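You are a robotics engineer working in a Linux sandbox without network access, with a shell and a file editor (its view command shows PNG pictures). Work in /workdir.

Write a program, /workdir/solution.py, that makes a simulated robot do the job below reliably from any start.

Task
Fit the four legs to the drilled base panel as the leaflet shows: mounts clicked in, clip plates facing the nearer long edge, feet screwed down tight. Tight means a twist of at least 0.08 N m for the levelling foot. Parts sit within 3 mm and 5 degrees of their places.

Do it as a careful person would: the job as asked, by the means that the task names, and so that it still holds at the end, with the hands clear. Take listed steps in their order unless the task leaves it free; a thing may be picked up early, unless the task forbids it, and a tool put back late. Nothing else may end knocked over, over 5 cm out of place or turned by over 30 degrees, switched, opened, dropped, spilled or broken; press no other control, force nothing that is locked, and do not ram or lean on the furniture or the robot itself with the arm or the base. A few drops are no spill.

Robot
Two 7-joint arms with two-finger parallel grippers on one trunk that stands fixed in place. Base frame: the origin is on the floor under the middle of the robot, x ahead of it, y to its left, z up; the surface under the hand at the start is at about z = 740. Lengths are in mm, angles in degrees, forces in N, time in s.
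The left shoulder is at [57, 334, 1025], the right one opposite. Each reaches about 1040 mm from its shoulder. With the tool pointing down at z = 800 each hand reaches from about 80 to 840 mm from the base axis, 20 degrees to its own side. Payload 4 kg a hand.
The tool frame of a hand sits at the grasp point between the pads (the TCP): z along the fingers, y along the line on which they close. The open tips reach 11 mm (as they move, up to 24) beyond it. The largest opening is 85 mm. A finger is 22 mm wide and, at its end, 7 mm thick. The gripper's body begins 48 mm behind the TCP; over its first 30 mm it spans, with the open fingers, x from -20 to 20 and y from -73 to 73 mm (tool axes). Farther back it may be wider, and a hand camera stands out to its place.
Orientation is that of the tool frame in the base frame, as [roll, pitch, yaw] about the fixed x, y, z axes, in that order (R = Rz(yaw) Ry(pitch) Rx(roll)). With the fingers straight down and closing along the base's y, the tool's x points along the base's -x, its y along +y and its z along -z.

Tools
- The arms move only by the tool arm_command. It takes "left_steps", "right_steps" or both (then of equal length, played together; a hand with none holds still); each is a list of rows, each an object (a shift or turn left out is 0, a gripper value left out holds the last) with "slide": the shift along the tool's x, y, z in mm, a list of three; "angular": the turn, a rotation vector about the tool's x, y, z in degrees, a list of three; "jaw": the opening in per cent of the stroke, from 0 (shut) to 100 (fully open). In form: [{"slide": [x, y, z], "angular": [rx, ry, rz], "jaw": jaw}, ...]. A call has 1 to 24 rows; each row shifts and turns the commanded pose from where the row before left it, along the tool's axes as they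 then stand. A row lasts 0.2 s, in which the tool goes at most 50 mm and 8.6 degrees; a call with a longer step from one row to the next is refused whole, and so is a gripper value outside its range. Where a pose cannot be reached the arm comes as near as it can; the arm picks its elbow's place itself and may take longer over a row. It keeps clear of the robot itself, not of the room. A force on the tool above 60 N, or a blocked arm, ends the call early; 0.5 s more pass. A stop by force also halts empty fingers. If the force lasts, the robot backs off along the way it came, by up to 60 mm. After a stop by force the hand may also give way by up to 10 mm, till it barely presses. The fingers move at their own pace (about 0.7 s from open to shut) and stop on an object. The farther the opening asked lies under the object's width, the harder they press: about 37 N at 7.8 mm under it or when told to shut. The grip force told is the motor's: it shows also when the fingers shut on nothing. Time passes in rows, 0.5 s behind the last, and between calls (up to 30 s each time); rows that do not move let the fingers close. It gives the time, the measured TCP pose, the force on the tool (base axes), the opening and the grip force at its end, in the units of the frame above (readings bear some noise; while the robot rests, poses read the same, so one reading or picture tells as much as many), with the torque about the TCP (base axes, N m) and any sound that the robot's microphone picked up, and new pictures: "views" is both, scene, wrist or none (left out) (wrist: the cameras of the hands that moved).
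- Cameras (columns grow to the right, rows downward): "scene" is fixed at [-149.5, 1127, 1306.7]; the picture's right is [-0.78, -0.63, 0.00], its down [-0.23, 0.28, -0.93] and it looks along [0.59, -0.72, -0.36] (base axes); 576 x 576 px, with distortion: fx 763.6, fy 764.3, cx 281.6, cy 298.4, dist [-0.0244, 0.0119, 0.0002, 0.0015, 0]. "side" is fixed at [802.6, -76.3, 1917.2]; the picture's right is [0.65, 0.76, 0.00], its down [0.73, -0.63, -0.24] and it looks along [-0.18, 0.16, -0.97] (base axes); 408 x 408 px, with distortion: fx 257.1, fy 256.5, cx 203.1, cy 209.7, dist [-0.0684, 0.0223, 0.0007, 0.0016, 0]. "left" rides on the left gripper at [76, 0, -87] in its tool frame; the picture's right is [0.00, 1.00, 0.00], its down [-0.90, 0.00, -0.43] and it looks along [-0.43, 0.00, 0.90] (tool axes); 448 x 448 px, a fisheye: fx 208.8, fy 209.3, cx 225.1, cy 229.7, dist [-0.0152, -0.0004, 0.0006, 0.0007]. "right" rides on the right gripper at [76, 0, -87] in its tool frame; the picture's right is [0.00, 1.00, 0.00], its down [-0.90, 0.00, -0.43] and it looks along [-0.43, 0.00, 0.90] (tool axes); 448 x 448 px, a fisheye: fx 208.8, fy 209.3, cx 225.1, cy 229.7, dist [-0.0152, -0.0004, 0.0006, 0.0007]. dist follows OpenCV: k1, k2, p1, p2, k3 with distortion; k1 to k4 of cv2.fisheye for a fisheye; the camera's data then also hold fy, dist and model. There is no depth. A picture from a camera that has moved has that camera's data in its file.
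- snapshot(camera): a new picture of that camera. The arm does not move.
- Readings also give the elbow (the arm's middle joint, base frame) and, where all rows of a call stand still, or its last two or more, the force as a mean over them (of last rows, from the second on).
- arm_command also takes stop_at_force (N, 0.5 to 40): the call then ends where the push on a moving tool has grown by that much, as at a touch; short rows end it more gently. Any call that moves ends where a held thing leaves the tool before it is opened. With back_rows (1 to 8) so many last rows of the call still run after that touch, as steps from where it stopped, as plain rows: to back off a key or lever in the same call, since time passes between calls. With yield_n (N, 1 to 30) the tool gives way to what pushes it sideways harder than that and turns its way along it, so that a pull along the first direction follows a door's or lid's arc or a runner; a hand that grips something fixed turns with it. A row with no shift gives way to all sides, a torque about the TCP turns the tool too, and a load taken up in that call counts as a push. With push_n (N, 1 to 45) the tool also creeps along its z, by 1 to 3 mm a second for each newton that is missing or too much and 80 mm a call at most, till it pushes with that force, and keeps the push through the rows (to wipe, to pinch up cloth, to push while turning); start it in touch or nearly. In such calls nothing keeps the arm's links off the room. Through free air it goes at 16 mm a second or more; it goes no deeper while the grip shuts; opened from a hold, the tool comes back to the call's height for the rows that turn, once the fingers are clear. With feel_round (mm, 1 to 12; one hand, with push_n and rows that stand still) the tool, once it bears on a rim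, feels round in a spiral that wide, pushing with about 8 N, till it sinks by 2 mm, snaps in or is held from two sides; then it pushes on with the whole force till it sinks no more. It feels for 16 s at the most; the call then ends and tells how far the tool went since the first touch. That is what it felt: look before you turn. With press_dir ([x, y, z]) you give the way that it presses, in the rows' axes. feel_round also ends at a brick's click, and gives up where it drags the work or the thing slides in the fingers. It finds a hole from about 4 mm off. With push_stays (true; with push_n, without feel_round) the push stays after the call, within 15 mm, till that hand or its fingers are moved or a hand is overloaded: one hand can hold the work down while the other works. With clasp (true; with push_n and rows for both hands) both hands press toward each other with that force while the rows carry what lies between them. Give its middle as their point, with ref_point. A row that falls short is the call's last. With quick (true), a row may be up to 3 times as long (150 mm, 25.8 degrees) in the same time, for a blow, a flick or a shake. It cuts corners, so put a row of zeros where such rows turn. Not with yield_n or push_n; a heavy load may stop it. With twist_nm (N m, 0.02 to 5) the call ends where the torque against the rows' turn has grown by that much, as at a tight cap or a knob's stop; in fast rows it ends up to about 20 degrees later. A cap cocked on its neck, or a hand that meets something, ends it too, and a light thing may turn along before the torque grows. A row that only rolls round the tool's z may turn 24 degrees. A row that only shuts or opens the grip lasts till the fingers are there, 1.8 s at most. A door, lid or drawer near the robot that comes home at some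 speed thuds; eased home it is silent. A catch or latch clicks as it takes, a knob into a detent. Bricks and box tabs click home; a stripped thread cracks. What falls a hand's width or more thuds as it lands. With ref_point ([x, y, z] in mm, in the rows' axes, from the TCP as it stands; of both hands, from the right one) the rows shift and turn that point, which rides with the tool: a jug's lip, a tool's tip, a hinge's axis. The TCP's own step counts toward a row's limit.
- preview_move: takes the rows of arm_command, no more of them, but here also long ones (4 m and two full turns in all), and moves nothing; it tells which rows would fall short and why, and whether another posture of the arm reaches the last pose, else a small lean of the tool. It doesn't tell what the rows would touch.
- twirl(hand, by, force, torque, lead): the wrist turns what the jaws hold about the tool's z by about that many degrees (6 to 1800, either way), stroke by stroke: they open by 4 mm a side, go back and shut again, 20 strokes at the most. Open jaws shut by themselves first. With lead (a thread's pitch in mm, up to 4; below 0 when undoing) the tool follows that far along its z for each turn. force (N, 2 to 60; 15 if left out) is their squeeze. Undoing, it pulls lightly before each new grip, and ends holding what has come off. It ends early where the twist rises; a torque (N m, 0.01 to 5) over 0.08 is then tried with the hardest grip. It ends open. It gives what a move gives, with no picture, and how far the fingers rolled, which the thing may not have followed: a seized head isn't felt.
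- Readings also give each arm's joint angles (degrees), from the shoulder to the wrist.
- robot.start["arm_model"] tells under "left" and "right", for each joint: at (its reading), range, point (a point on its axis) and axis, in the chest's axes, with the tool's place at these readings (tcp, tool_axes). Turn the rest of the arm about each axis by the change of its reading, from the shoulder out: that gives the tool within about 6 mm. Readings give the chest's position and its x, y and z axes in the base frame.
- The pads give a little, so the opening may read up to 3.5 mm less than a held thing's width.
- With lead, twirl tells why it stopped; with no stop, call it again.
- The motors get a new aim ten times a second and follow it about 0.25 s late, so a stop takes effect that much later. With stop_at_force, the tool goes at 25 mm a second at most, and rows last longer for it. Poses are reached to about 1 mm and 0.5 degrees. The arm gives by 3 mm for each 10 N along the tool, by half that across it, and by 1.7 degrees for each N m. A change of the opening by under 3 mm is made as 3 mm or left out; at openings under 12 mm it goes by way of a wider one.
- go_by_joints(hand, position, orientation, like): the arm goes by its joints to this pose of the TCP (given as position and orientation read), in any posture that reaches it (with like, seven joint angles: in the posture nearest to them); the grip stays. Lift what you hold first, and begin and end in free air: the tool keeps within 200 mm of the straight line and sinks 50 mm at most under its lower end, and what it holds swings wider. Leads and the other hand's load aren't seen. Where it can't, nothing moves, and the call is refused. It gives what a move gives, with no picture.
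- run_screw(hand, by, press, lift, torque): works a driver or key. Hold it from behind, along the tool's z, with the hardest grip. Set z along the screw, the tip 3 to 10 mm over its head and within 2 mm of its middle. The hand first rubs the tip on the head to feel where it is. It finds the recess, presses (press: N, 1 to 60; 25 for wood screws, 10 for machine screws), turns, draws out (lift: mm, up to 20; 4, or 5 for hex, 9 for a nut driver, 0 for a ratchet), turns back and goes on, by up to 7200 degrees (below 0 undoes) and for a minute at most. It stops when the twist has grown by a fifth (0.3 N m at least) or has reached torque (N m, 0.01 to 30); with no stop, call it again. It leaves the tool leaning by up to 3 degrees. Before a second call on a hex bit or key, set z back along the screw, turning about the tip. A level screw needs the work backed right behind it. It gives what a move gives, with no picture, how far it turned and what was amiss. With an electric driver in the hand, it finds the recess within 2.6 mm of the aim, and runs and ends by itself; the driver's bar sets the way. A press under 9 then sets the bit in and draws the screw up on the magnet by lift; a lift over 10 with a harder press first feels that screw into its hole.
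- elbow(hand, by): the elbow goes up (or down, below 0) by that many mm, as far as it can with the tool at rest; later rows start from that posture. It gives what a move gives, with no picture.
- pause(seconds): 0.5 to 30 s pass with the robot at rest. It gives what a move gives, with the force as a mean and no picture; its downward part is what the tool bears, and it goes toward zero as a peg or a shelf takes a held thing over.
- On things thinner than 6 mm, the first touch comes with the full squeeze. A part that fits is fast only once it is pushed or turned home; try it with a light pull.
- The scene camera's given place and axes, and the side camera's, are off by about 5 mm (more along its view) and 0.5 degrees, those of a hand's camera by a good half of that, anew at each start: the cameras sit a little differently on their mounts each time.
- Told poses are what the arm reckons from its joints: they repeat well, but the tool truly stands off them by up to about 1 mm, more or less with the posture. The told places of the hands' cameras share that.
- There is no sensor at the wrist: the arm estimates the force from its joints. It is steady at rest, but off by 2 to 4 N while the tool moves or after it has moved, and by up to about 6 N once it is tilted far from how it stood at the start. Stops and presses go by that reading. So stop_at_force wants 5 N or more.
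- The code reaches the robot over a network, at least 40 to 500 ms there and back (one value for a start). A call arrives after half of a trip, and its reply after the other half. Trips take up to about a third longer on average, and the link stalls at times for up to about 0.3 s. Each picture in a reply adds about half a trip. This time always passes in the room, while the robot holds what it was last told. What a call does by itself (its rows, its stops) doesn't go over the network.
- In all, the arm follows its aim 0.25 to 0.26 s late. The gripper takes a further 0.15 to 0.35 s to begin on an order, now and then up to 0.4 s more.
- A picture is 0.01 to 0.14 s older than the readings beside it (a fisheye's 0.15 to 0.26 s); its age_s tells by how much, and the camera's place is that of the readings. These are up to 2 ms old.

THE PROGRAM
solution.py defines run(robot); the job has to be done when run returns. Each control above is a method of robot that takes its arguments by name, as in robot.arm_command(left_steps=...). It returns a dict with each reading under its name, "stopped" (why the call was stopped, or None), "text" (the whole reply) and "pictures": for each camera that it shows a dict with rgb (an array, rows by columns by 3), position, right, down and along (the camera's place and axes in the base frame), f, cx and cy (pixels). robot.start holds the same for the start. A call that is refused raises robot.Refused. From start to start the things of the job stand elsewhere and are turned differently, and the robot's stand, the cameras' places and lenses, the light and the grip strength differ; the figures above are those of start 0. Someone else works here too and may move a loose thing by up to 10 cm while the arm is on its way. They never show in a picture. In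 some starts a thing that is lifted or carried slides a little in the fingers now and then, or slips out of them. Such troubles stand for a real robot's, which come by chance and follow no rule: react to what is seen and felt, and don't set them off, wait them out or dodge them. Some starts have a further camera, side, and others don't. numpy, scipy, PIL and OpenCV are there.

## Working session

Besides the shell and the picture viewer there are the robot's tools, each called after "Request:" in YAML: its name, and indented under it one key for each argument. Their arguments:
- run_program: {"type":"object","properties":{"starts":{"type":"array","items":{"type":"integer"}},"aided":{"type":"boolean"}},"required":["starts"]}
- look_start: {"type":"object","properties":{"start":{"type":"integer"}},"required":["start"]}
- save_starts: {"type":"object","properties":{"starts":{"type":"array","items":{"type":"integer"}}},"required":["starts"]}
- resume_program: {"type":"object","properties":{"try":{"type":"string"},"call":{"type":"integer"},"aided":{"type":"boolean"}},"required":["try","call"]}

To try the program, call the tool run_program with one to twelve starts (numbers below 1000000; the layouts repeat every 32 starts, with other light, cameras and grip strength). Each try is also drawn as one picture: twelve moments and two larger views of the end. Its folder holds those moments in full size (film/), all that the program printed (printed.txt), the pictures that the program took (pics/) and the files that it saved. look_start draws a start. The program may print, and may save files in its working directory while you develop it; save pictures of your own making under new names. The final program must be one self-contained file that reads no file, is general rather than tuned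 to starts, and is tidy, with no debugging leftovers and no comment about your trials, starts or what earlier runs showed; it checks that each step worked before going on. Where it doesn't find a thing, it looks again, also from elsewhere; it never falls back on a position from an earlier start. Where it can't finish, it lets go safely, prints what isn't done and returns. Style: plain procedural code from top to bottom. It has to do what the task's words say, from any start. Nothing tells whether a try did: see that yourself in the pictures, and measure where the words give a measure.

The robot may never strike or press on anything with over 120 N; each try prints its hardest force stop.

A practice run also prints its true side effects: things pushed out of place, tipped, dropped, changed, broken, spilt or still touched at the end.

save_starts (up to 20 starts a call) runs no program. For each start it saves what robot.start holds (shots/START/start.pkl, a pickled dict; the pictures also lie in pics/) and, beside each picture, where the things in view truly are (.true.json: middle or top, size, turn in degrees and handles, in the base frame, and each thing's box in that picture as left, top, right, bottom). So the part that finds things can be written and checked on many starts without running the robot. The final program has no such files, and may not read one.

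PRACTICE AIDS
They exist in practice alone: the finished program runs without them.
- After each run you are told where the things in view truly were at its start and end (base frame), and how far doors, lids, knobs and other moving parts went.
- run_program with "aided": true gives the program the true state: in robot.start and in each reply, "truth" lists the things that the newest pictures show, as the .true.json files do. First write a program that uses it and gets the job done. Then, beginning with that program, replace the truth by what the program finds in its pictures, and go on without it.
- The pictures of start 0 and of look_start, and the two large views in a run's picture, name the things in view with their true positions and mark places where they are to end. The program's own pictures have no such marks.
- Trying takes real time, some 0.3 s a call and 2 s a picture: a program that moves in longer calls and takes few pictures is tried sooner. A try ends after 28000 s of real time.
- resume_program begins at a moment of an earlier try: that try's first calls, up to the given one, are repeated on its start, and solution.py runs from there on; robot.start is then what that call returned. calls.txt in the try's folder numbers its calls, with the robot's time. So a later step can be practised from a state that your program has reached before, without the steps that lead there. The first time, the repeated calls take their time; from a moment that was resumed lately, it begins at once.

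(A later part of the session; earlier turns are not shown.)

```bash
cd /workdir && cat mot.py dev.py build.sh
```

```text
# ---------------------------------------------------------------- moving an arm

SIDE = {"left": 1, "right": -1}
DOWN = np.diag([-1.0, 1.0, -1.0])
UPPER_ARM, FOREARM, WRIST, SPAN = 421.0, 315.0, 309.5, 730.0
HAND_BACK = [prism(disc(48, corners=12), -370, -76), prism(oblong(30, 105, -28, 28), -130, -66)]

state = {"hand": "right", "surveys": 0, "changes": [], "avoided": [], "tried": []}
optics = {}
bench = {}
things = []
held = {}


class Trouble(Exception):
    """A step did not work out; it can be tried again."""


def note(reply):
    state.update(reply)
    if "snap" in reply.get("text", ""):
        state["clicked"] = True
    return reply


def other(hand):
    return "left" if hand == "right" else "right"


def tool_pose(hand):
    return frame(state[hand + "_position"], Rotation.from_euler("xyz", state[hand + "_orientation"], degrees=True).as_matrix())


def gap_of(hand):
    return round(state[hand + "_finger_gap"])


def pointing(position, yaw, tilt=(0, 0, 0)):
    """A tool pose: fingers down and camera toward the robot, then turned by yaw, then tilted."""
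    return frame(position, turn(tilt) @ turn((0, 0, yaw)) @ DOWN)


def raised(T, height):
    return frame((0, 0, height)) @ T


def shoulder(hand):
    return np.asarray(state["chest position"]) + np.array([60, 330 * SIDE[hand], 0]) @ np.asarray(state["chest axes"])


def bearing(hand, position):
    x, y, _ = position - shoulder(hand)
    return np.degrees(np.arctan2(y, x))


def waypoint(hand, T, roll=172):
    """A tool pose as position, yaw and tilt, with the yaw counted so that the wrist's roll is nearest to this one."""
    axis = np.cross((0, 0, -1), T[:3, 2])
    tilt = unit(axis) * np.degrees(np.arctan2(np.linalg.norm(axis), -T[2, 2]))
    near = bearing(hand, apply(T, (0, 0, -WRIST))) + SIDE[hand] * roll
    return np.r_[T[:3, 3], near + wrap(heading(turn(-tilt) @ T[:3, :3] @ DOWN) - near), tilt]


def here(hand):
    return waypoint(hand, tool_pose(hand), 172 - state[hand + "_joint angles"][6])


def within_reach(hand, T):
    """The pose, leaning outward about the TCP by as much as the arm's length asks."""
    wrist, root = -T[:3, 2], shoulder(hand) - T[:3, 3]
    far = np.linalg.norm(root)
    widest = np.arccos(np.clip((WRIST ** 2 + far ** 2 - SPAN ** 2) / (2 * WRIST * far), -1, 1))
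    excess = max(np.degrees(np.arccos(wrist @ root / far) - widest), 0)
    return frame(T[:3, 3], turn(excess * unit(np.cross(wrist, root))) @ T[:3, :3])


def strain(hand, T, beyond=0):
    """How awkward a tool pose is for the arm; infinite if it is out of reach by more than beyond."""
    wrist = apply(T, (0, 0, -WRIST))
    span = np.linalg.norm(wrist - shoulder(hand))
    if not 290 < span < SPAN + beyond or T[2, 2] > -0.48:
        return np.inf
    point = waypoint(hand, T)
    roll, tilt = abs(SIDE[hand] * (point[3] - bearing(hand, wrist)) - 172), np.linalg.norm(point[4:])
    elbow = np.arccos(min((FOREARM ** 2 + span ** 2 - UPPER_ARM ** 2) / (2 * FOREARM * span), 1))
    bend = np.degrees(np.arccos(unit(wrist - shoulder(hand)) @ T[:3, 2]) - 0.7 * elbow)
    if roll > 168 - tilt / 3 or bend > 110:
        return np.inf
    return (max(span - 660, 0) / 35) ** 2 + 2 * (roll / 168) ** 4 + tilt / 20 + (tilt / 40) ** 4


def between(corners, step):
    """Waypoints along the corners, a row apart."""
    points = [corners[0]]
    for a, b in zip(corners, corners[1:]):
        length = max(np.linalg.norm(b[:3] - a[:3]) / step, (abs(b[3] - a[3]) + np.linalg.norm(b[4:] - a[4:])) / 8)
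        points += list(np.linspace(a, b, int(length + 0.99) + 1)[1:])
    return np.array(points)


def pose_at(hand, point):
    return within_reach(hand, pointing(point[:3], point[3], point[4:]))


def rows_along(T, poses):
    rows = []
    for goal in poses:
        while T is not goal:
            change = np.linalg.inv(T) @ goal
            slide, angular = change[:3, 3], Rotation.from_matrix(change[:3, :3]).as_rotvec(degrees=True)
            parts = np.ceil(max(np.linalg.norm(slide) / 49, np.linalg.norm(angular) / 8.5, 1))
            rows.append({"slide": (slide / parts).tolist(), "angular": (angular / parts).tolist()})
            T = goal if parts == 1 else T @ frame(slide / parts, turn(angular / parts))
    return rows


def play(robot, hand, rows, **options):
    """Runs the rows; gives the reason if they were stopped. Raises Trouble if what was held is gone."""
    state["hand"] = hand
    for i in range(0, len(rows), 24):
        reply = note(robot.arm_command(**{hand + "_steps": rows[i:i + 24]}, **options))
        log('play', hand, reply, options)
        if held and ("left the tool" in (reply["stopped"] or "") or gap_of(hand) < max(held["width"] - 8, 2)):
            held.clear()
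            raise Trouble("the part slipped out of the fingers")
        if reply["stopped"]:
            return reply["stopped"]
    return None


def follow(robot, hand, points, **options):
    return play(robot, hand, rows_along(tool_pose(hand), [pose_at(hand, p) for p in points]) + [{}], **options)


def move(robot, hand, goal, step=25, **options):
    """Goes straight to a pose nearby."""
    start, end = here(hand), waypoint(hand, goal)
    end[3] = start[3] + wrap(end[3] - start[3])
    return follow(robot, hand, between([start, end], step)[1:], **options)


def set_jaws(robot, hand, gap):
    play(robot, hand, [{"jaw": min(gap / 0.85, 100)}])


def press(robot, hand, force, rows, **options):
    """Pushes straight down with this force while the rows run."""
    down = -tool_pose(hand)[2, :3]
    return play(robot, hand, rows, push_n=force, press_dir=down.tolist(), **options)

# ---------------------------------------------------------------- keeping clear

def obstacles(but=()):
    """Points on all that stands on the table, but for these things."""
    clouds = [apply(t["T"], wire(t["kind"])) for t in things if not any(t is b for b in but)]
    clouds += [apply(upright(*bench["panel"]), solid["wire"]) for solid in [BOARD] + CLEATS]
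    return np.concatenate(clouds + [bench["fixtures"]])


def clearance(solids, T, cloud):
    """How near the solids placed at T come to the points, up to 30 mm."""
    points = apply(np.linalg.inv(T), cloud)
    points = points[(np.abs(points[:, :2]).max(1) < 140) & (points[:, 2] < 130) & (points[:, 2] > -400)]
    return min((points @ s["normals"].T - s["offsets"]).max(1).min(initial=30) for s in solids)


def load_solid(kind, hold):
    """A box round the part held, in the tool frame."""
    points = apply(hold, wire(kind))
    low, high = points.min(0), points.max(0)
    return prism(oblong(low[0], high[0], low[1], high[1]), low[2], high[2])


def headroom(solids, T, cloud, margin):
    """How far the solids placed at T have to rise to clear the ground and the points by this margin."""
    corners = apply(T, gathered(solids, "corners"))
    rise = np.max(ground(bench["panel"], corners) + margin - corners[:, 2])
    near = np.all((cloud[:, :2] > corners[:, :2].min(0) - margin) & (cloud[:, :2] < corners[:, :2].max(0) + margin), axis=1)
    points = apply(np.linalg.inv(T), cloud[near])
    for s in solids:
        rate = -s["normals"] @ T[2, :3]
        rate = np.where(np.abs(rate) < 1e-9, 1e-9, rate)
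        t = (s["offsets"] + margin - points @ s["normals"].T) / rate
        enters, leaves = t[:, rate < 0].max(1), t[:, rate > 0].min(1)
        rise = leaves[enters < leaves].max(initial=rise)
    return rise


def skim(hand, corners, solids, cloud, floor, step):
    """Waypoints over the corners, no lower than floor and just high enough to clear what lies under them."""
    points = between([np.r_[c[:2], floor, c[3:]] for c in corners], step)
    for _ in range(2):
        points[:, 2] += [max(headroom(solids, pose_at(hand, p), cloud, 11), 0) for p in points]
    apart = np.abs(np.arange(len(points))[:, None] - np.arange(len(points)))
    points[:, 2] = np.max(points[:, 2] - step * np.maximum(apart - 1, 0), axis=1)
    return points


def exposure(points):
    """How much harm a part could take that fell on this way: from high up, or near the table's edges."""
    local = apply(np.linalg.inv(upright(*bench["panel"])), points[:, :3])
    inside = np.minimum(local[:, 0] + TABLE_FRONT, TABLE_SIDE - np.abs(local[:, 1]))
    return np.sum(local[:, 2] + 150 * np.exp(-inside / 70))


def travel(robot, hand, goal, load=None):
    """Takes the hand to a pose: up, across and down. What lies beside the leaflet is left and approached from the
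    front. An empty hand passes over all the parts; a load is carried slowly and low, round what stands tall."""
    start, end, cloud = here(hand), waypoint(hand, goal), obstacles()
    solids = hand_solids(gap_of(hand)) + HAND_BACK + ([load] if load else [])
    front = bench["panel"][0] + 100
    a, b = (np.r_[min(point[0], front), point[1:]] for point in (start, end))
    if np.linalg.norm(end[:2] - start[:2]) < 30:
        a, b = start, end
    if load:
        aside = np.r_[unit(np.array([b[1] - a[1], a[0] - b[0]])), np.zeros(5)]
        middles = [(a + b) / 2 + offset * aside for offset in (0, -40, 40, -80, 80, -120, 120)]
        step, floor = 24, min(start[2], end[2])
        points = min((skim(hand, [start, a, m, b, end], solids, cloud, floor, step)
                      for m in middles[:1] + [m for m in middles[1:] if m[0] < front]), key=exposure)
    else:
        step = 45
        points = skim(hand, [start, a, b, end], solids, cloud, max(start[2], end[2], TABLE + 145), step)
    log('travel', hand, points, load)
    stopped = follow(robot, hand, np.r_[between([start, points[0]], step)[1:], points, between([points[-1], end], step)])
    miss = np.linalg.inv(tool_pose(hand)) @ within_reach(hand, goal)
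    if stopped or np.linalg.norm(miss[:3, 3]) > 8 or Rotation.from_matrix(miss[:3, :3]).magnitude() > 0.1:
        raise Trouble("the %s arm did not get to its place (%s)" % (hand, stopped or "out of reach"))


def station(hand, x, y, height, roll, tilt=0):
    """A pose over the table, from the panel's middle toward the hand's own side, leaning outward by tilt."""
    position = np.r_[bench["panel"][:2] + (x, SIDE[hand] * y), TABLE + height]
    way = bearing(hand, position)
    return pointing(position, way + SIDE[hand] * roll, turn((0, 0, way)) @ (0, -tilt, 0))


def park(robot, hand):
    goal = station(hand, -190, 440, 250, 120)
    if np.linalg.norm(tool_pose(hand)[:3, 3] - goal[:3, 3]) > 20:
        travel(robot, hand, goal)


def take_over(robot, hand):
    """Gets the other hand out of the way and opens this one."""
    park(robot, other(hand))
    if gap_of(hand) < 80:
        set_jaws(robot, hand, 85)

# ---------------------------------------------------------------- looking

def snap(robot, hand):
    picture = robot.snapshot(camera=hand)["pictures"][hand]
    lens = state.setdefault(hand + " lens", np.linalg.inv(tool_pose(hand)) @ told_pose(picture))
    return dict(picture, tool=tool_pose(hand), lens=lens, gap=gap_of(hand))


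def develop(hand, shot):
    cam = camera(shot, optics[hand]["mounting"])
    return dict(cam, tones=tones(cam, optics[hand]["white"]))


def look(robot, hand):
    return develop(hand, snap(robot, hand))


def shots_from(robot, hand, stations):
    shots = []
    for place in stations:
        travel(robot, hand, station(hand, *place))
        shots.append(snap(robot, hand))
        log('shot', hand, 'station', shots[-1], place)
    return shots


def neighbours(position, but=()):
    """The things near a place, as solids whose outlines are not to be mixed up with those sought."""
    return [(PARTS[t["kind"]]["solids"], t["T"]) for t in things
            if np.linalg.norm(t["T"][:2, 3] - position[:2]) < 220 and not any(t is b for b in but)]


NEAR_VIEWS = [(-40, 250, 245, 10), (-20, 460, 245, 10)]
HOLE_VIEWS = [(-70, 140, 120, 10), (-70, 140, 120, 100), (-70, 140, 120, 190), (0, 120, 120, 280), (90, 120, 130, 190, 25)]
PANEL_VIEWS = [(0, 60, 200, 60), (-40, 130, 200, 170)]
FAR_VIEWS = [(140, 280, 210, 180, 30), (130, 450, 210, 180, 30)]


def find_panel(robot):
    """The panel's rough pose, from what the hands see where they are or from further places."""
    bench.update(panel=np.array([600, 0, PANEL_TOP, 0]), fixtures=np.zeros((0, 3)))
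    cams = [camera(snap(robot, hand)) for hand in SIDE]
    for hand, roll in (("left", 20), ("right", 20), ("left", 110), ("right", 110), (None, None)):
        score, panel = guess_panel(cams)
        if score > 12:
            return panel
        if hand:
            take_over(robot, hand)
            cams += [camera(shot) for shot in shots_from(robot, hand, [(-60, 170 - roll, 260, roll)])]
    raise Trouble("the drilled panel was not found")


def lacking(known):
    return [kind for kind in PARTS if sum(t["kind"] == kind for t in known) < 4]


def recognise(cams, area):
    """Adds the parts that the pictures show in the area to the things; gives the places still unexplained."""
    found, doubts = find_parts(cams, bench, things, area, lacking(things))
    things.extend(filter(is_sure, found))
    if lacking(things):
        found, doubts = find_parts(cams, bench, things, area, lacking(things), True)
        for thing in sorted(found, key=lambda t: -t["quality"]):
            things.extend([thing] if thing["kind"] in lacking(things) else [])
    log('things', things)
    return doubts


def within(radius, places):
    return np.any([np.linalg.norm(bench["grid"][..., :2] - p[:2], axis=2) < radius for p in places], 0)


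def look_closer(robot, doubts):
    """While a part is missing, looks at the unexplained places from nearby and from three sides."""
    for place in doubts[:3]:
        if lacking(things):
            x, y = place[:2] - bench["panel"][:2]
            hand = "left" if y > 0 else "right"
            take_over(robot, hand)
            views = [(min(x, 130) - 20, abs(y), 160, roll, 20 * (x > 130)) for roll in (50, 170, 290)]
            recognise([develop(hand, shot) for shot in shots_from(robot, hand, views)], within(70, [place]))


def explore(robot):
    """Finds the panel, calibrates each hand's camera on its holes, and maps the table and the parts."""
    cams = []
    bench["panel"] = find_panel(robot)
    for hand in SIDE:
        take_over(robot, hand)
        shots = shots_from(robot, hand, NEAR_VIEWS + HOLE_VIEWS + FAR_VIEWS)
        mounting, panel, white, miss = calibrate(shots[len(NEAR_VIEWS):-len(FAR_VIEWS)], bench["panel"])
        log('calibrated', hand, mounting, panel, white, miss)
        if miss > 1:
            raise Trouble("the holes in the panel were not seen well enough")
        optics[hand] = {"mounting": mounting, "panel": panel, "white": white}
        cams += [develop(hand, shot) for shot in shots]
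    bench.update(map_bench(cams, np.mean([optics[hand]["panel"] for hand in SIDE], 0)))
    things.clear()
    look_closer(robot, recognise(cams, bench["open"]))


def survey(robot, hand):
    """Looks over the hand's side of the table anew, each time from somewhat different places."""
    take_over(robot, hand)
    state["surveys"] += 1
    shift = 30 * np.array([np.cos(2.4 * state["surveys"]), np.sin(2.4 * state["surveys"])]) - (10, 0)
    places = [(x + shift[0], y + shift[1], *rest) for x, y, *rest in FAR_VIEWS[::-1] + PANEL_VIEWS + NEAR_VIEWS]
    cams = [develop(hand, shot) for shot in shots_from(robot, hand, places)]
    middle = bench["panel"][1]
    things[:] = [t for t in things if t.get("leg") or SIDE[hand] * (middle_of(t["kind"], t["T"])[1] - middle) < -90]
    look_closer(robot, recognise(cams, SIDE[hand] * (bench["grid"][..., 1] - middle) > -110))


def has_changed(cam, around):
    """Whether the picture shows a loose part gone from its place, or one newly come near these places.
    A place that was looked into before is not told again."""
    image = likeness(cam, bench, [])
    changes = find_parts([cam], bench, things, within(130, around), lacking([t for t in things if t.get("leg")]))[0]
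    for thing in things:
        values = image[silhouette(cam, PARTS[thing["kind"]]["solids"], thing["T"])]
        if not thing.get("leg") and np.count_nonzero(values) > 400 and values.sum() < -0.4 * np.count_nonzero(values):
            changes.append(thing)
    places = [t["T"][:3, 3] for t in changes if all(np.linalg.norm(t["T"][:3, 3] - p) > 30 for p in state["changes"])]
    log('changes', changes, places)
    state["changes"] += places
    return bool(places)

# ---- dev
import pickle, time, traceback, os
np.set_printoptions(precision=2, suppress=True, linewidth=200)
LOG=[]; OUT=[]
def show(T): return f"{T[:3,3].round(1).tolist()} y{heading(T):.1f} t{np.degrees(T[:2,2]).round(1).tolist()}"
def say(*a):
    line=f"{state.get('time',0):6.1f} "+' '.join(str(x) for x in a)
    with open('trace.txt','a') as f: f.write(line+'\n')
def log(what,*a):
    if what=='start':
        robot=a[0]; snap0=robot.snapshot
        def snapshot(**k):
            r=snap0(**k); state['truth']=r.get('truth'); return r
        try: robot.snapshot=snapshot
        except Exception as e: say('no hook',e)
        state['wall']=time.time()
    elif what=='play':
        h,r,o=a
        extra=[l for l in r['text'].split('\n') if not l.startswith(('left_','right_','time','chest','left j','right j','truth'))]
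        extra=[l for l in extra if not l.startswith('stops so far')]
        if o or r['stopped'] or extra:
            o={k:v for k,v in o.items() if k!='press_dir'} if isinstance(o,dict) else o
            say('   ',h[0],o,state[h+'_position'],state[h+'_orientation'],'F',state[h+'_wrist_force'],'gap',state[h+'_finger_gap'],'q4',state[h+'_joint angles'][3],'q7',state[h+'_joint angles'][6],[e[:110] for e in extra])
    elif what=='shot':
        h,tag,cam,info=a
        LOG.append(dict({k:v for k,v in cam.items() if k not in('tones','T','eye')},hand=h,tag=tag,info=info,time=state['time'],truth=state.get('truth'),things=[dict(kind=t['kind'],T=t['T'],leg=bool(t.get('leg'))) for t in things]))
        if tag=='pick': say(f'#{len(LOG)-1} pick',info[0],show(info[1]),'->',show(info[2]),round(info[3],2))
        elif tag!='station': say(f'#{len(LOG)-1}',tag)
    elif what=='seed':
        t=a[2]
        if t is None or things: say('  seed',a[0],round(float(a[1]),2),t and (t['kind'],show(t['T']),round(t['quality'],2),round(t['share'],2)))
    elif what=='things': say('things',len(a[0]),[(t['kind'][0],int(t['T'][0,3]),int(t['T'][1,3]))+((round(lean(t['T'])),) if lean(t['T'])>5 else ()) for t in a[0] if not t.get('leg')])
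    elif what=='plan':
        p=a[1]; say('plan',a[0],round(p['cost'],1),*((p['hand'],p['thing']['kind'],show(p['thing']['T']),'w',p['width'],'pitch',round(180-lean(p['grip'])),'open',p['opening'],'pick',waypoint(p['hand'],p['thing']['T']@p['grip']).round(),'goal',waypoint(p['hand'],p['goal']@p['grip']).round(),'lean',round(lean(p['goal']))) if 'grip' in p else ()))
    elif what=='hold':
        F=frame(rotation=DOWN); say('hold',a[0],show(F@a[1]),'->',show(F@a[2]),round(a[3],2),'alt',round(a[5],2),*(('SLID',show(F@a[4])) if a[6] else ()))
    elif what=='height': say('  at',show(np.linalg.inv(a[1])@a[0]))
    elif what=='seen': say('seen',a[0],show(a[1]),round(a[2],2))
    elif what=='foot':
        if a[0]=='foot': say('plate after foot',*find_plate(a[1],seat_of(a[2],'clip')))
    elif what=='changes':
        if a[0]: say('changes',[(t['kind'],show(t['T']),round(t.get('quality',0),2),any(t is x for x in things)) for t in a[0]],len(a[1]))
    elif what=='travel':
        if a[2]: say('carry',len(a[1]),'rows z',(a[1][::max(1,len(a[1])//6),2]-TABLE).round().astype(int).tolist())
    elif what=='end':
        pickle.dump(dict(log=LOG,optics=optics,bench=bench),open('log.pkl','wb')); say('end wall',round(time.time()-state['wall']))
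    else: say(what,*a)
_print=print
def print(*a,**k):
    if "wall" in state: say("PRINT",*a)
    _print(*a,**k)
_run=run
def run(robot):
    try: _run(robot)
    except Exception:
        print(traceback.format_exc()[-900:]); log('end')
#!/bin/bash
cd /workdir; cat vis.py mot.py job.py dev.py $1 > solution.py; cp solution.py sol.py; python -c "import sol"
```

```bash
cd /workdir && cat vis.py
```

```text
from functools import lru_cache
from itertools import product

import cv2
import numpy as np
from scipy.optimize import least_squares
from scipy.spatial.transform import Rotation

# ---------------------------------------------------------------- geometry

def turn(vector):
    """Rotation matrix of a rotation vector given in degrees."""
    return Rotation.from_rotvec(np.asarray(vector, float), degrees=True).as_matrix()


def frame(position=(0, 0, 0), rotation=np.eye(3)):
    T = np.eye(4)
    T[:3, :3], T[:3, 3] = rotation, position
    return T


def upright(x, y, z, yaw=0.0):
    return frame((x, y, z), turn((0, 0, yaw)))


def apply(T, points):
    return np.asarray(points, float) @ T[:3, :3].T + T[:3, 3]


def unit(v):
    return v / (np.linalg.norm(v, axis=-1, keepdims=True) + 1e-12)


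def heading(T):
    return np.degrees(np.arctan2(T[1, 0] - T[0, 1], T[0, 0] + T[1, 1]))


def lean(T):
    return np.degrees(np.arccos(np.clip(T[2, 2], -1, 1)))


def wrap(angle, period=360.0):
    return (angle + period / 2) % period - period / 2


def disc(radius, x=0.0, y=0.0, corners=32):
    a = np.arange(corners) * 2 * np.pi / corners
    return np.c_[x + radius * np.cos(a), y + radius * np.sin(a)]


def oblong(x0, x1, y0, y1):
    return np.array([[x0, y0], [x1, y0], [x1, y1], [x0, y1]], float)


def prism(outline, z0, z1):
    """A convex solid: its corners, its faces (normals, offsets), and for each edge its ends and the two faces it joins."""
    k = len(outline)
    i = np.arange(k)
    j = (i + 1) % k
    corners = np.r_[np.c_[outline, np.full(k, z0)], np.c_[outline, np.full(k, z1)]]
    side = unit(np.cross(corners[j] - corners[i], [0, 0, 1]))
    normals = np.r_[side, [[0, 0, -1], [0, 0, 1]]]
    edges = np.r_[np.c_[i, j, i, np.full(k, k)], np.c_[i + k, j + k, i, np.full(k, k + 1)], np.c_[j, j + k, i, j]]
    ends = corners[edges[:, :2]]
    wire = np.concatenate([np.linspace(a, b, int(np.linalg.norm(b - a) / 6) + 2) for a, b in ends])
    return {"corners": corners, "normals": normals, "offsets": np.r_[(side * corners[:k]).sum(1), -z0, z1],
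            "ends": ends, "faces": normals[edges[:, 2:]], "wire": np.unique(wire.round(3), axis=0)}


def ring(inner, outer, start, end, z0, z1, pieces=16):
    a = np.radians(np.linspace(start, end, pieces + 1))
    d = np.c_[np.cos(a), np.sin(a)]
    return [prism(np.array([inner * d[i], outer * d[i], outer * d[i + 1], inner * d[i + 1]]), z0, z1)
            for i in range(pieces)]


# Each part upright on its own base: its solids, and the mark on its top (outline, height, +1 if darker inside).
PARTS = {
    "mount": {"solids": [prism(oblong(-34.4, 34.4, -25.3, 25.3), 9, 12.7), prism(disc(21.3), 12.7, 34)]
              + [prism(disc(3.0, x, y, 8), 0, 9) for x in (-27, 27) for y in (-17, 17)],
              "mark": (oblong(-12, 12, -12, 12), 34, 1), "height": 34, "period": 180,
              "rests": [((0, 0, 0), 180), ((180, 0, 0), 180), ((58, 0, 0), 360), ((0, 63, 0), 360),
                        ((101, 0, 0), 360), ((0, 122, 0), 360)]},
    "tube": {"solids": [prism(oblong(-11.4, 11.4, -11.4, 11.4), 0, 20), prism(disc(16.7), 20, 85)],
             "mark": (disc(10.75), 84, 1), "height": 85, "period": 90,
             "rests": [((0, 0, 0), 90), ((90, 0, 0), 360)]},
    "foot": {"solids": [prism(disc(26.6), 16, 29.5), prism(disc(9, corners=16), 0, 16)],
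             "mark": (disc(20.1), 30, -1), "height": 30, "period": 15,
             "rests": [((0, 0, 0), 15), ((180, 0, 0), 15), ((42, 0, 0), 360), ((90, 0, 0), 360)]},
    "clip": {"solids": ring(17.5, 21.3, -140, 140, 0, 16)
             + [prism(oblong(20, 28.3, -6.5, 6.5), 0, 16), prism(oblong(28.3, 30.9, -22.7, 22.7), 0, 16)],
             "mark": None, "height": 16, "period": 360,
             "rests": [((0, 0, 0), 360), ((0, 90, 0), 180), ((0, -90, 0), 180), ((90, 0, 0), 360)]},
}

# ---------------------------------------------------------------- cameras

def told_pose(picture):
    u, _, v = np.linalg.svd(np.array([picture["right"], picture["down"], picture["along"]], float).T)
    return frame(picture["position"], u @ v)


def camera(shot, mounting=np.zeros(6)):
    """A hand camera's picture with its pose: the tool's, then the lens's on the tool, then how it truly sits there."""
    T = shot["tool"] @ shot["lens"] @ frame(mounting[:3], turn(mounting[3:]))
    return dict(shot, T=T, eye=T[:3, 3])


def project(cam, points):
    q = (np.asarray(points, float) - cam["eye"]) @ cam["T"][:3, :3]
    r = np.hypot(q[..., 0], q[..., 1]) + 1e-9
    t = np.arctan2(r, q[..., 2])
    k = cam["dist"]
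    s = t * (1 + t ** 2 * (k[0] + t ** 2 * (k[1] + t ** 2 * (k[2] + t ** 2 * k[3])))) / r
    return np.stack([cam["cx"] + cam["f"] * q[..., 0] * s, cam["cy"] + cam["fy"] * q[..., 1] * s], -1)


def sample(cam, image, points):
    uv = project(cam, points).astype(np.float32)
    return cv2.remap(image, uv[..., 0], uv[..., 1], cv2.INTER_CUBIC)


def gathered(solids, key):
    return np.concatenate([s[key] for s in solids])


def blocked(solids, T, eye, points, upto=np.inf):
    """Which sight lines from the eye through these points (at 1) meet one of the solids placed at T."""
    normals, firsts = gathered(solids, "normals") @ T[:3, :3].T, np.cumsum([0] + [len(s["offsets"]) for s in solids[:-1]])
    rate = normals @ (points - eye).T
    t = (gathered(solids, "offsets") - normals @ (eye - T[:3, 3]))[:, None] / np.where(np.abs(rate) < 1e-9, 1e-9, rate)
    spans = zip(np.split(np.where(rate < 0, t, 0), firsts[1:]), np.split(np.where(rate < 0, upto, t), firsts[1:]))
    return np.any([enters.max(0) < leaves.min(0) for enters, leaves in spans], 0)


def along_edges(a, b, inside, eye, spacing=1.5):
    """Points spread along the edges a-b, each with the direction across its edge and away from inside,
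    and with how squarely the edge is seen."""
    lengths = np.linalg.norm(b - a, axis=1)
    counts = np.maximum(1, np.round(lengths / spacing)).astype(int)
    k = np.repeat(np.arange(len(a)), counts)
    share = (np.arange(len(k)) - (np.cumsum(counts) - counts)[k] + 0.5) / counts[k]
    points = a[k] + share[:, None] * (b - a)[k]
    across = np.cross((b - a)[k], unit(points - eye))
    side = np.sign(np.sum((points - np.broadcast_to(inside, a.shape)[k]) * across, 1))
    return points, unit(across) * side[:, None], np.linalg.norm(across, axis=1) / lengths[k]


def outline_of(solids, T, eye):
    ends, faces = apply(T, gathered(solids, "ends")), gathered(solids, "faces") @ T[:3, :3].T
    front = np.sum(faces * (eye - ends), 2) > 0
    keep = front[:, 0] != front[:, 1]
    points, across, seen = along_edges(ends[keep, 0], ends[keep, 1], (ends.mean(1) - faces.sum(1))[keep], eye)
    keep = ~blocked(solids, T, eye, points + 0.2 * across) & ~blocked(solids, T, eye, points + 2.0 * across)
    return points[keep], across[keep], seen[keep]


def creases_of(solids, T, eye):
    """The edges in sight between a face that is lit from above and one in the shade."""
    ends, faces = apply(T, gathered(solids, "ends")), gathered(solids, "faces") @ T[:3, :3].T
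    lit, shaded = (faces[np.arange(len(ends)), pick(faces[..., 2], 1)] for pick in (np.argmax, np.argmin))
    sight = unit(eye - ends.mean(1))
    keep = (lit[:, 2] - shaded[:, 2] > 0.6) & (np.sum(lit * sight, 1) > 0.3) & (np.sum(shaded * sight, 1) > 0.12)
    points, across, seen = along_edges(ends[keep, 0], ends[keep, 1], (ends.mean(1) + lit - shaded)[keep], eye)
    keep = ~blocked(solids, T, eye, points + 0.5 * across, 1)
    return points[keep], across[keep], seen[keep]


def contour(kind, T, eye):
    """Points on a part's outline (sign 0) and on the edges within it (+1 if darker inside, -1 if lighter)."""
    part = PARTS[kind]
    groups = [(outline_of(part["solids"], T, eye), 0)]
    if not part["mark"]:
        groups.append((creases_of(part["solids"], T, eye), -1))
    elif unit(eye - apply(T, (0, 0, part["height"]))) @ T[:3, 2] > 0.3:
        outline, z, sign = part["mark"]
        c = apply(T, np.c_[outline, np.full(len(outline), z)])
        groups.append((along_edges(c, np.roll(c, -1, 0), c.mean(0), eye), sign))
    return [np.concatenate(v) for v in zip(*[(*edges, np.full(len(edges[0]), sign)) for edges, sign in groups])]


def tones(cam, white):
    """Brightness and warmth (red less blue) of a picture, scaled so that the panel's white is 200."""
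    image = cv2.GaussianBlur(cam["rgb"].astype(np.float32) * (200 / np.asarray(white, np.float32)), (0, 0), 0.6)
    return np.dstack([image.mean(2), image[..., 0] - image[..., 2]])


def finger_tip(gap):
    """How far the finger tips reach beyond the TCP at this opening."""
    return np.sqrt(57.15 ** 2 - (gap / 2 - 5) ** 2) - 32.1


@lru_cache(maxsize=None)
def hand_solids(gap):
    """The gripper in its tool frame, about 3 mm enlarged."""
    tip, g = finger_tip(gap), gap / 2
    solids = [prism(oblong(-22, 22, -45, 45), -90, -49), prism(disc(40, corners=12), -90, -76)]
    for a, b, x, z0, z1 in ((g - 3, g + 10, 14, tip - 22, tip + 3), (g - 3, g + 16, 15, tip - 40, tip - 22),
                            (g - 5, g + 34, 21, tip - 56, tip - 38), (g / 2 - 3, max(g + 34, 66), 21, -78, tip - 56)):
        solids += [prism(oblong(-x, x, a, b), z0, z1), prism(oblong(-x, x, -b, -a), z0, z1)]
    return solids


def find_edges(kind, T, cam, reach, others, outline):
    """How far the edges in the picture lie from those of the part at T."""
    points, across, seen, sign = contour(kind, T, cam["eye"])
    keep = np.linalg.norm(project(cam, points) - (cam["cx"], cam["cy"]), axis=1) < 208
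    keep &= (sign != 0) | outline
    for solids, place in [(hand_solids(cam["gap"]), cam["tool"])] + others:
        keep &= ~blocked(solids, place, cam["eye"], points + across)
    points, across, seen, sign = points[keep], across[keep], seen[keep], sign[keep]
    if not len(points):
        return points, across, seen, seen, seen, seen
    scale = max(1.0, np.linalg.norm(T[:3, 3] - cam["eye"]) / 190)
    steps = np.arange(-reach - 0.75, reach + 0.76, 0.25)
    profile = sample(cam, cam["tones"], points[:, None] + scale * steps[None, :, None] * across[:, None])
    rise, steps = profile[:, 4:] - profile[:, :-4], steps[2:-2]
    on_grey = profile[:, -1:, 1] < 0.15 * profile[:, -1:, 0]
    lighter = on_grey * np.abs(rise[..., 0]) if kind == "clip" else rise[..., 0]
    score = np.where(sign[:, None] == 0, 1.5 * rise[..., 1] + lighter, 1.5 * sign[:, None] * rise[..., 0])
    k, i = np.arange(len(points)), np.clip(score.argmax(1), 1, len(steps) - 2)
    a, b, c = score[k, i - 1], score[k, i], score[k, i + 1]
    found = (b >= a) & (b >= c) & (b > 6)
    offset = np.where(found, steps[i] + 0.125 * (a - c) / np.minimum(a - 2 * b + c, -1e-6), 0)
    return points, across, scale * offset, seen / scale ** 2, found * np.minimum(b / 16, 1), np.full(len(points), scale)


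def fit_part(kind, T, cams, spread, others=(), outline=True):
    """Moves the part at T onto its edges in the pictures; spread: how far it may be off (mm, degrees).
    Gives the pose and the share of its edges that were found where they should be."""
    start, centre = T, (0, 0, PARTS[kind]["height"] / 2)
    stiffness = 1 / np.r_[spread, 0.2] ** 2
    swell = 0.0
    for reach in (5, 4, 3, 2, 1.5, 1.5, 1.5):
        points, across, offset, seen, found, scale = (np.concatenate(v) for v in zip(
            *[find_edges(kind, T, cam, reach, list(others), outline) for cam in cams]))
        if found.sum() < 12:
            return start, 0.0
        middle = apply(T, centre)
        gone = np.r_[middle - apply(start, centre), Rotation.from_matrix(T[:3, :3] @ start[:3, :3].T).as_rotvec(degrees=True), 0]
        J = np.c_[across, np.radians(np.cross(points - middle, across)), np.ones(len(points))]
        x = np.r_[np.zeros(6), swell]
        for _ in range(6):
            miss = (offset - J @ x) / scale
            w = 2.0 * seen * found / (1 + (miss / (reach / 4)) ** 2)
            x = np.linalg.solve(J.T @ (J * w[:, None]) + np.diag(stiffness), J.T @ (w * offset) - stiffness * gone)
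        swell = x[6]
        T = frame(middle + x[:3], turn(x[3:6])) @ frame(-middle) @ T
    return T, float(np.sum(seen * found * (np.abs(miss) < 0.8)) / seen.sum())


def find_plate(cam, seat):
    """By how many degrees a seated clip's plate is turned from its place, and how clearly its inner edge shows."""
    yaw, out, y = np.meshgrid(np.radians(np.arange(-40, 40.1, 0.5)), np.arange(26.3, 30.4, 0.25), np.r_[-20:-8, 9:21], indexing="ij")

    def light(x):
        points = np.stack([x * np.cos(yaw) - y * np.sin(yaw), x * np.sin(yaw) + y * np.cos(yaw), np.full(y.shape, 16)], -1)
        return sample(cam, cam["tones"], apply(seat, points.reshape(-1, y.shape[2], 3)))[..., 0].reshape(y.shape)
    step = np.log((light(out + 1) + 10) / (light(out - 1) + 10))
    contrast = step.mean(2) - 0.5 * step.std(2)
    best = np.unravel_index(contrast.argmax(), contrast.shape)
    return np.degrees(yaw[best][0]), contrast[best]

# ---------------------------------------------------------------- the panel

TABLE, PANEL_TOP = 740.0, 756.0
TABLE_FRONT, TABLE_SIDE = 200, 600  # from the panel's middle to the table's edges
PEGS = np.array([[x, y, 0] for x in (-17, 17) for y in (-27, 27)], float)


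def find_spots(cam, centre, half, z, step=0.5):
    """Round dark spots of a drill hole's size on white, on the level z: their places and the white around them."""
    x, y = np.meshgrid(np.arange(-half[0], half[0], step) + centre[0], np.arange(-half[1], half[1], step) + centre[1])
    rgb = sample(cam, cam["rgb"], np.dstack([x, y, np.full(x.shape, z)])).astype(np.float32)
    grey = rgb.mean(2)
    size = int(16 / step) | 1
    around = cv2.morphologyEx(cv2.GaussianBlur(grey, (0, 0), 0.8 / step), cv2.MORPH_CLOSE, np.ones((size, size), np.uint8))
    dark = 1 - grey / np.maximum(around, 1)
    count, _, stats, _ = cv2.connectedComponentsWithStats((dark > 0.2).astype(np.uint8))
    spots, whites, m = [], [], int(2.5 / step)
    for left, top, w, h, area in stats[1:count]:
        if not (18 < area * step ** 2 < 110 and area > 0.6 * w * h and max(w, h) < 1.7 * min(w, h)) or min(left, top) < m:
            continue
        box = np.s_[top - m:top + h + m, left - m:left + w + m]
        rim = np.concatenate([rgb[box][0], rgb[box][-1], rgb[box][:, 0], rgb[box][:, -1]])
        white = np.median(rim, 0)
        if white.min() < 80 or white[2] < 0.68 * white[0] or rim.mean(1).min() < 0.75 * white.mean():
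            continue
        weight = np.clip((dark[box] - 0.1) / 0.25, 0, 1)
        spots.append([np.sum(weight * x[box]) / weight.sum(), np.sum(weight * y[box]) / weight.sum(), z])
        whites.append(white)
    return np.array(spots).reshape(-1, 3), np.array(whites).reshape(-1, 3)


def leg_places(panel):
    """The four legs' frames on the panel (x, y, z, yaw)."""
    return [upright(*panel) @ frame((x, y, 0)) for x in (-88, 88) for y in (-155, 155)]


def panel_holes(panel):
    return np.concatenate([apply(place, PEGS) for place in leg_places(panel)])


def calibrate(shots, panel):
    """How the camera sits on its mount and where the panel lies, from pictures of the holes."""
    seen, whites = [], []
    for shot in shots:
        cam = camera(shot)
        spots, white = find_spots(cam, panel[:2], (133, 210), panel[2])
        if len(spots):
            distance = np.linalg.norm(spots[:, None] - panel_holes(panel), axis=2)
            good = (distance.min(1) < 14) & (np.linalg.norm(spots - cam["eye"], axis=1) < 320)
            seen.append((shot, distance.argmin(1)[good], project(cam, spots[good])))
            whites.append(white[good])
    if sum(len(uv) for _, _, uv in seen) < 16:
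        return np.zeros(6), panel, None, np.inf

    def misses(x):
        holes = panel_holes(x[6:])
        return np.concatenate([(project(camera(s, x[:6]), holes[i]) - uv).ravel() for s, i, uv in seen]
                              + [0.25 * np.r_[x[:6], x[8] - PANEL_TOP] / (3, 3, 4, 0.3, 0.3, 0.3, 0.7)])
    fit = least_squares(misses, np.r_[np.zeros(6), panel], loss="soft_l1", f_scale=0.4)
    return fit.x[:6], fit.x[6:], np.median(np.concatenate(whites), 0), np.sqrt(np.mean(fit.fun ** 2))


def guess_panel(cams):
    """The panel's pose from the pattern of its sixteen holes, and how many of them were seen."""
    spots = np.concatenate([find_spots(cam, (620, 0), (260, 420), PANEL_TOP, 1.0)[0] for cam in cams])
    best = (0, None)
    for a in spots:
        for b in spots:
            d = b - a
            if d[1] > 30 and abs(np.linalg.norm(d) - 54) < 4:
                panel = np.array([0, 0, PANEL_TOP, np.degrees(np.arctan2(-d[0], d[1]))])
                holes = panel_holes(panel)
                for hole in holes[::2]:
                    miss = np.linalg.norm(holes[:, None] + a - hole - spots, axis=2).min(1)
                    score = np.sum(1 / (1 + (miss / 10) ** 4))
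                    if score > best[0]:
                        best = (score, panel + np.r_[a - hole, 0])
    return best


# ---------------------------------------------------------------- finding the parts

BOARD = prism(oblong(-140, 140, -209, 209), -16, 0)
CLEATS = [prism(oblong(a * x - dx, a * x + dx, b * y - dy, b * y + dy), -16, -2)
          for x, y, dx, dy in ((149, 171, 9, 32), (102, 219, 32, 9)) for a in (-1, 1) for b in (-1, 1)]
GLIDE = prism(disc(20.1, corners=12), 29.5, 30)
ON_TABLE, FREE = (10, 10, 0.3, 0.1, 0.1, 20), (10, 10, 10, 20, 20, 20)
SURE = {"mount": 0.78, "tube": 0.75, "foot": 0.8, "clip": 0.6}


@lru_cache(maxsize=None)
def wire(kind):
    return gathered(PARTS[kind]["solids"], "wire")


def middle_of(kind, T):
    return apply(T, (0, 0, PARTS[kind]["height"] / 2))


def ground(panel, points):
    """The height of what lies under these points: the panel or the table."""
    local = np.abs(apply(np.linalg.inv(upright(*panel)), points))
    return np.where((local[..., 0] < 140) & (local[..., 1] < 209), panel[2], panel[2] - 16)


def resting(kind, rotation, place):
    """The pose of a part, turned like this, that touches a level surface with its middle over place."""
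    T = frame(rotation=rotation)
    return frame(np.asarray(place) - np.r_[middle_of(kind, T)[:2], apply(T, wire(kind))[:, 2].min()]) @ T


def silhouette(cam, solids, T):
    mask = np.zeros(cam["rgb"].shape[:2], np.uint8)
    pixels = np.int32(16 * project(cam, apply(T, gathered(solids, "wire"))))
    for points in np.split(pixels, np.cumsum([len(s["wire"]) for s in solids[:-1]], dtype=int)):
        cv2.fillConvexPoly(mask, cv2.convexHull(points), 1, shift=4)
    return mask > 0


def likeness(cam, bench, known):
    """For each pixel, +1 if it looks like a part, -1 if like the table or the panel, 0 if it tells nothing new."""
    light, warmth = cam["tones"][..., 0], cam["tones"][..., 1]
    rows, columns = np.indices(light.shape)
    hidden = (np.hypot(columns - cam["cx"], rows - cam["cy"]) > 212) | silhouette(cam, hand_solids(cam["gap"]), cam["tool"])
    for thing in known:
        hidden |= covered(cam, thing["kind"], thing["T"])
    on_table = cv2.fillPoly(np.zeros(light.shape, np.uint8), [np.int32(project(cam, bench["outline"]))], 1) > 0
    on_panel = silhouette(cam, [BOARD], upright(*bench["panel"]))
    white, tint = 200, 0
    if on_panel.sum() > 2000:
        white = np.percentile(light[on_panel], 80)
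        tint = np.median(warmth[on_panel & (light > 0.9 * white)])
    dim = np.interp(light / white, (0.4, 0.55, 0.7, 0.85), (1, -0.2, -0.2, -1))
    thin = (0.82 - light / (cv2.morphologyEx(light, cv2.MORPH_CLOSE, np.ones((13, 13))) + 1)) / 0.08
    cool = np.minimum((tint - 1 - cv2.GaussianBlur(warmth, (0, 0), 1)) / 3, (0.85 - light / white) / 0.05)
    dark = np.where(on_panel, np.max([dim, thin, cool], 0), np.maximum(190 - light, 0) / 25)
    wood = np.median(np.r_[warmth[on_table & ~hidden & (warmth > 0.3 * light + 3)], 60])
    image = np.clip(np.minimum(dark, (0.42 - warmth / wood) / 0.13), -1, 1)
    return np.float32(np.where(hidden | (~on_table & (image > 0)), 0, image))


def covered(cam, kind, T):
    return cv2.dilate(np.uint8(silhouette(cam, PARTS[kind]["solids"], T)), np.ones((5, 5), np.uint8)) > 0


def best_cover(kind, T, views):
    """Slides the part at T to where it covers most that looks like a part: the score, its share and the pose."""
    steps = np.arange(-24, 25, 3.0)
    shifts = np.array([[x, y, 0] for x in steps for y in steps])
    score, size, middle = np.zeros(len(shifts)), 1, middle_of(kind, T)
    for cam, image in views:
        pixels = cv2.findNonZero(np.uint8(silhouette(cam, PARTS[kind]["solids"], T)))
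        if pixels is None:
            continue
        stride = len(pixels) // 200 + 1
        pixels = pixels[::stride, 0]
        moved = np.round(project(cam, middle + shifts) - project(cam, middle)).astype(int)
        values = image.take((moved @ (1, image.shape[1]))[:, None] + pixels @ (1, image.shape[1]), mode="clip")
        if kind == "foot" and T[:3, 2] @ (cam["eye"] - middle) > 0:
            pale = silhouette(cam, [GLIDE], T)[pixels[:, 1], pixels[:, 0]]
            values[:, pale] = np.maximum(values[:, pale], 0)
        score, size = score + stride * values.sum(1), size + stride * np.count_nonzero(values, 1)
    best = score.argmax()
    return score[best], score[best] / size[best], frame(shifts[best]) @ T


def ranked(kind, poses, views, weight=1.0):
    """The poses of a part, each slid to its best place, best first and without the poor ones."""
    options = []
    for T in poses:
        score, share, T = best_cover(kind, T, views)
        options.append({"kind": kind, "T": T, "score": score * weight, "share": share})
    best = max(o["score"] for o in options)
    return sorted((o for o in options if o["share"] > 0.3 and o["score"] > 0.6 * best), key=lambda o: -o["score"])


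def fitted(option, views, others, spreads):
    T, quality = option["T"], 0.0
    for spread in spreads:
        T, quality = fit_part(option["kind"], T, [cam for cam, _ in views], spread, others)
    if option["kind"] == "clip" and lean(T) > 90:
        T = T @ frame((0, 0, PARTS["clip"]["height"]), turn((180, 0, 0)))
    return dict(option, T=T, quality=quality)


def is_sure(thing):
    return thing["quality"] > SURE[thing["kind"]]


def identify(seed, views, others, panel, kinds, askew):
    """The part of these kinds that best explains the pictures near a place, or None; askew: it may lean on something."""
    options = []
    for kind in kinds:
        for rest, period in PARTS[kind]["rests"]:
            poses = [resting(kind, turn((0, 0, yaw)) @ turn(rest), seed) for yaw in np.arange(0, period, 15)]
            options += ranked(kind, poses, views, 0.9 if any(rest) else 1)[:1]
    options.sort(key=lambda o: -o["score"])
    fits = [fitted(o, views, others, [ON_TABLE]) for o in options[:4] if o["score"] > 0.6 * options[0]["score"]]
    if "clip" in kinds and not any(map(is_sure, fits)):
        poses = [resting("clip", turn((0, 0, yaw)), seed) for yaw in range(0, 360, 40)]
        fits += [fitted(o, views, others, [ON_TABLE]) for o in ranked("clip", poses, views)]
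    if askew and not any(map(is_sure, fits)):
        tips = [turn((0, 0, way)) @ (angle, 0, 0) for angle in (14, 28) for way in range(0, 360, 60)] + [(0, 0, 0)]
        for o in options[:4]:
            place = middle_of(o["kind"], o["T"])[:2]
            poses = [resting(o["kind"], turn(tip) @ o["T"][:3, :3], (*place, panel[2] - low)) for tip in tips for low in (2, 16)]
            for leaning in ranked(o["kind"], poses, views)[:3]:
                fit = fitted(leaning, views, others, [FREE, FREE])
                fits.append(dict(fit, quality=fit["quality"] - 0.08))
    return max((f for f in fits if f["quality"] > 0.48), key=lambda f: f["score"] * f["quality"] ** 2, default=None)


def find_parts(cams, bench, known, area, kinds, askew=False):
    """The parts that the pictures show over the area of the grid, other than the known ones,
    and the places where something unexplained lies."""
    images = [likeness(cam, bench, known) for cam in cams]
    grid = bench["grid"]
    level = grid + (0, 0, 12)
    weights = [np.maximum(unit(cam["eye"] - level)[..., 2], 0) / np.sum((cam["eye"] - level) ** 2, -1) for cam in cams]
    pixels = [np.clip(project(cam, level).round().astype(int), 0, len(cam["rgb"]) - 1) for cam in cams]
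    found, doubts, area = [], [], area & bench["open"]
    while True:
        values = np.array([image[at[..., 1], at[..., 0]] for image, at in zip(images, pixels)])
        seen = np.array(weights) * (values != 0)
        heat = cv2.GaussianBlur(np.maximum((seen * values).sum(0) / (seen.sum(0) + 2e-6), 0), (0, 0), 2.5) * area
        i, j = np.unravel_index(heat.argmax(), heat.shape)
        if heat[i, j] < 0.22:
            return found, doubts
        nearby = seen[:, max(i - 5, 0):i + 6, max(j - 5, 0):j + 6].mean((1, 2))
        views = [(cams[k], images[k]) for k in np.argsort(-nearby)[:4] if nearby[k] > 0.1 * nearby.max()]
        others = [(PARTS[t["kind"]]["solids"], t["T"]) for t in known + found if np.linalg.norm(t["T"][:3, 3] - grid[i, j]) < 150]
        thing = identify(grid[i, j], views, others, bench["panel"], kinds, askew)
        log('seed', grid[i, j], heat[i, j], thing)
        area &= np.linalg.norm(grid - grid[i, j], axis=2) > 25
        if thing:
            found.append(thing)
            for cam, image in zip(cams, images):
                image[covered(cam, thing["kind"], thing["T"])] = 0
        elif all(np.linalg.norm(grid[i, j] - place) > 60 for place in doubts):
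            doubts.append(grid[i, j])


def map_bench(cams, panel):
    """A grid over the table, where on it loose parts can lie, and points on what stands behind that."""
    x, y = np.meshgrid(np.arange(-TABLE_FRONT, 420, 4.0), np.arange(-TABLE_SIDE, TABLE_SIDE + 1, 4.0), indexing="ij")
    grid = apply(upright(*panel), np.dstack([x, y, np.full(x.shape, -16)]))
    tones_seen = np.array([sample(cam, cam["tones"], grid) for cam in cams])
    grid[..., 2] = ground(panel, grid)
    bare = (np.sum(tones_seen[..., 1] > 0.3 * (tones_seen[..., 0] + 10), 0) >= 2) | (x < 140)
    taken = cv2.morphologyEx(cv2.morphologyEx(cv2.medianBlur(np.uint8(~bare), 9), cv2.MORPH_OPEN, np.ones((17, 17))), cv2.MORPH_CLOSE, np.ones((21, 21)))
    height = np.minimum(7.0 * np.cumsum(taken, axis=0, dtype=int), 280) * taken
    fixtures = [grid[(height > z) & (cv2.erode(height, np.ones((3, 3))) <= z)] + (0, 0, z) for z in range(0, 280, 14)]
    free = cv2.erode(1 - taken, np.ones((3, 3)), borderValue=0)
    outline = max(cv2.findContours(free, cv2.RETR_EXTERNAL, cv2.CHAIN_APPROX_NONE)[0], key=len)[:, 0]
    return {"panel": panel, "grid": grid, "open": cv2.erode(free, np.ones((5, 5))) > 0,
            "outline": grid[outline[:, 1], outline[:, 0]], "fixtures": np.concatenate(fixtures)}
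```

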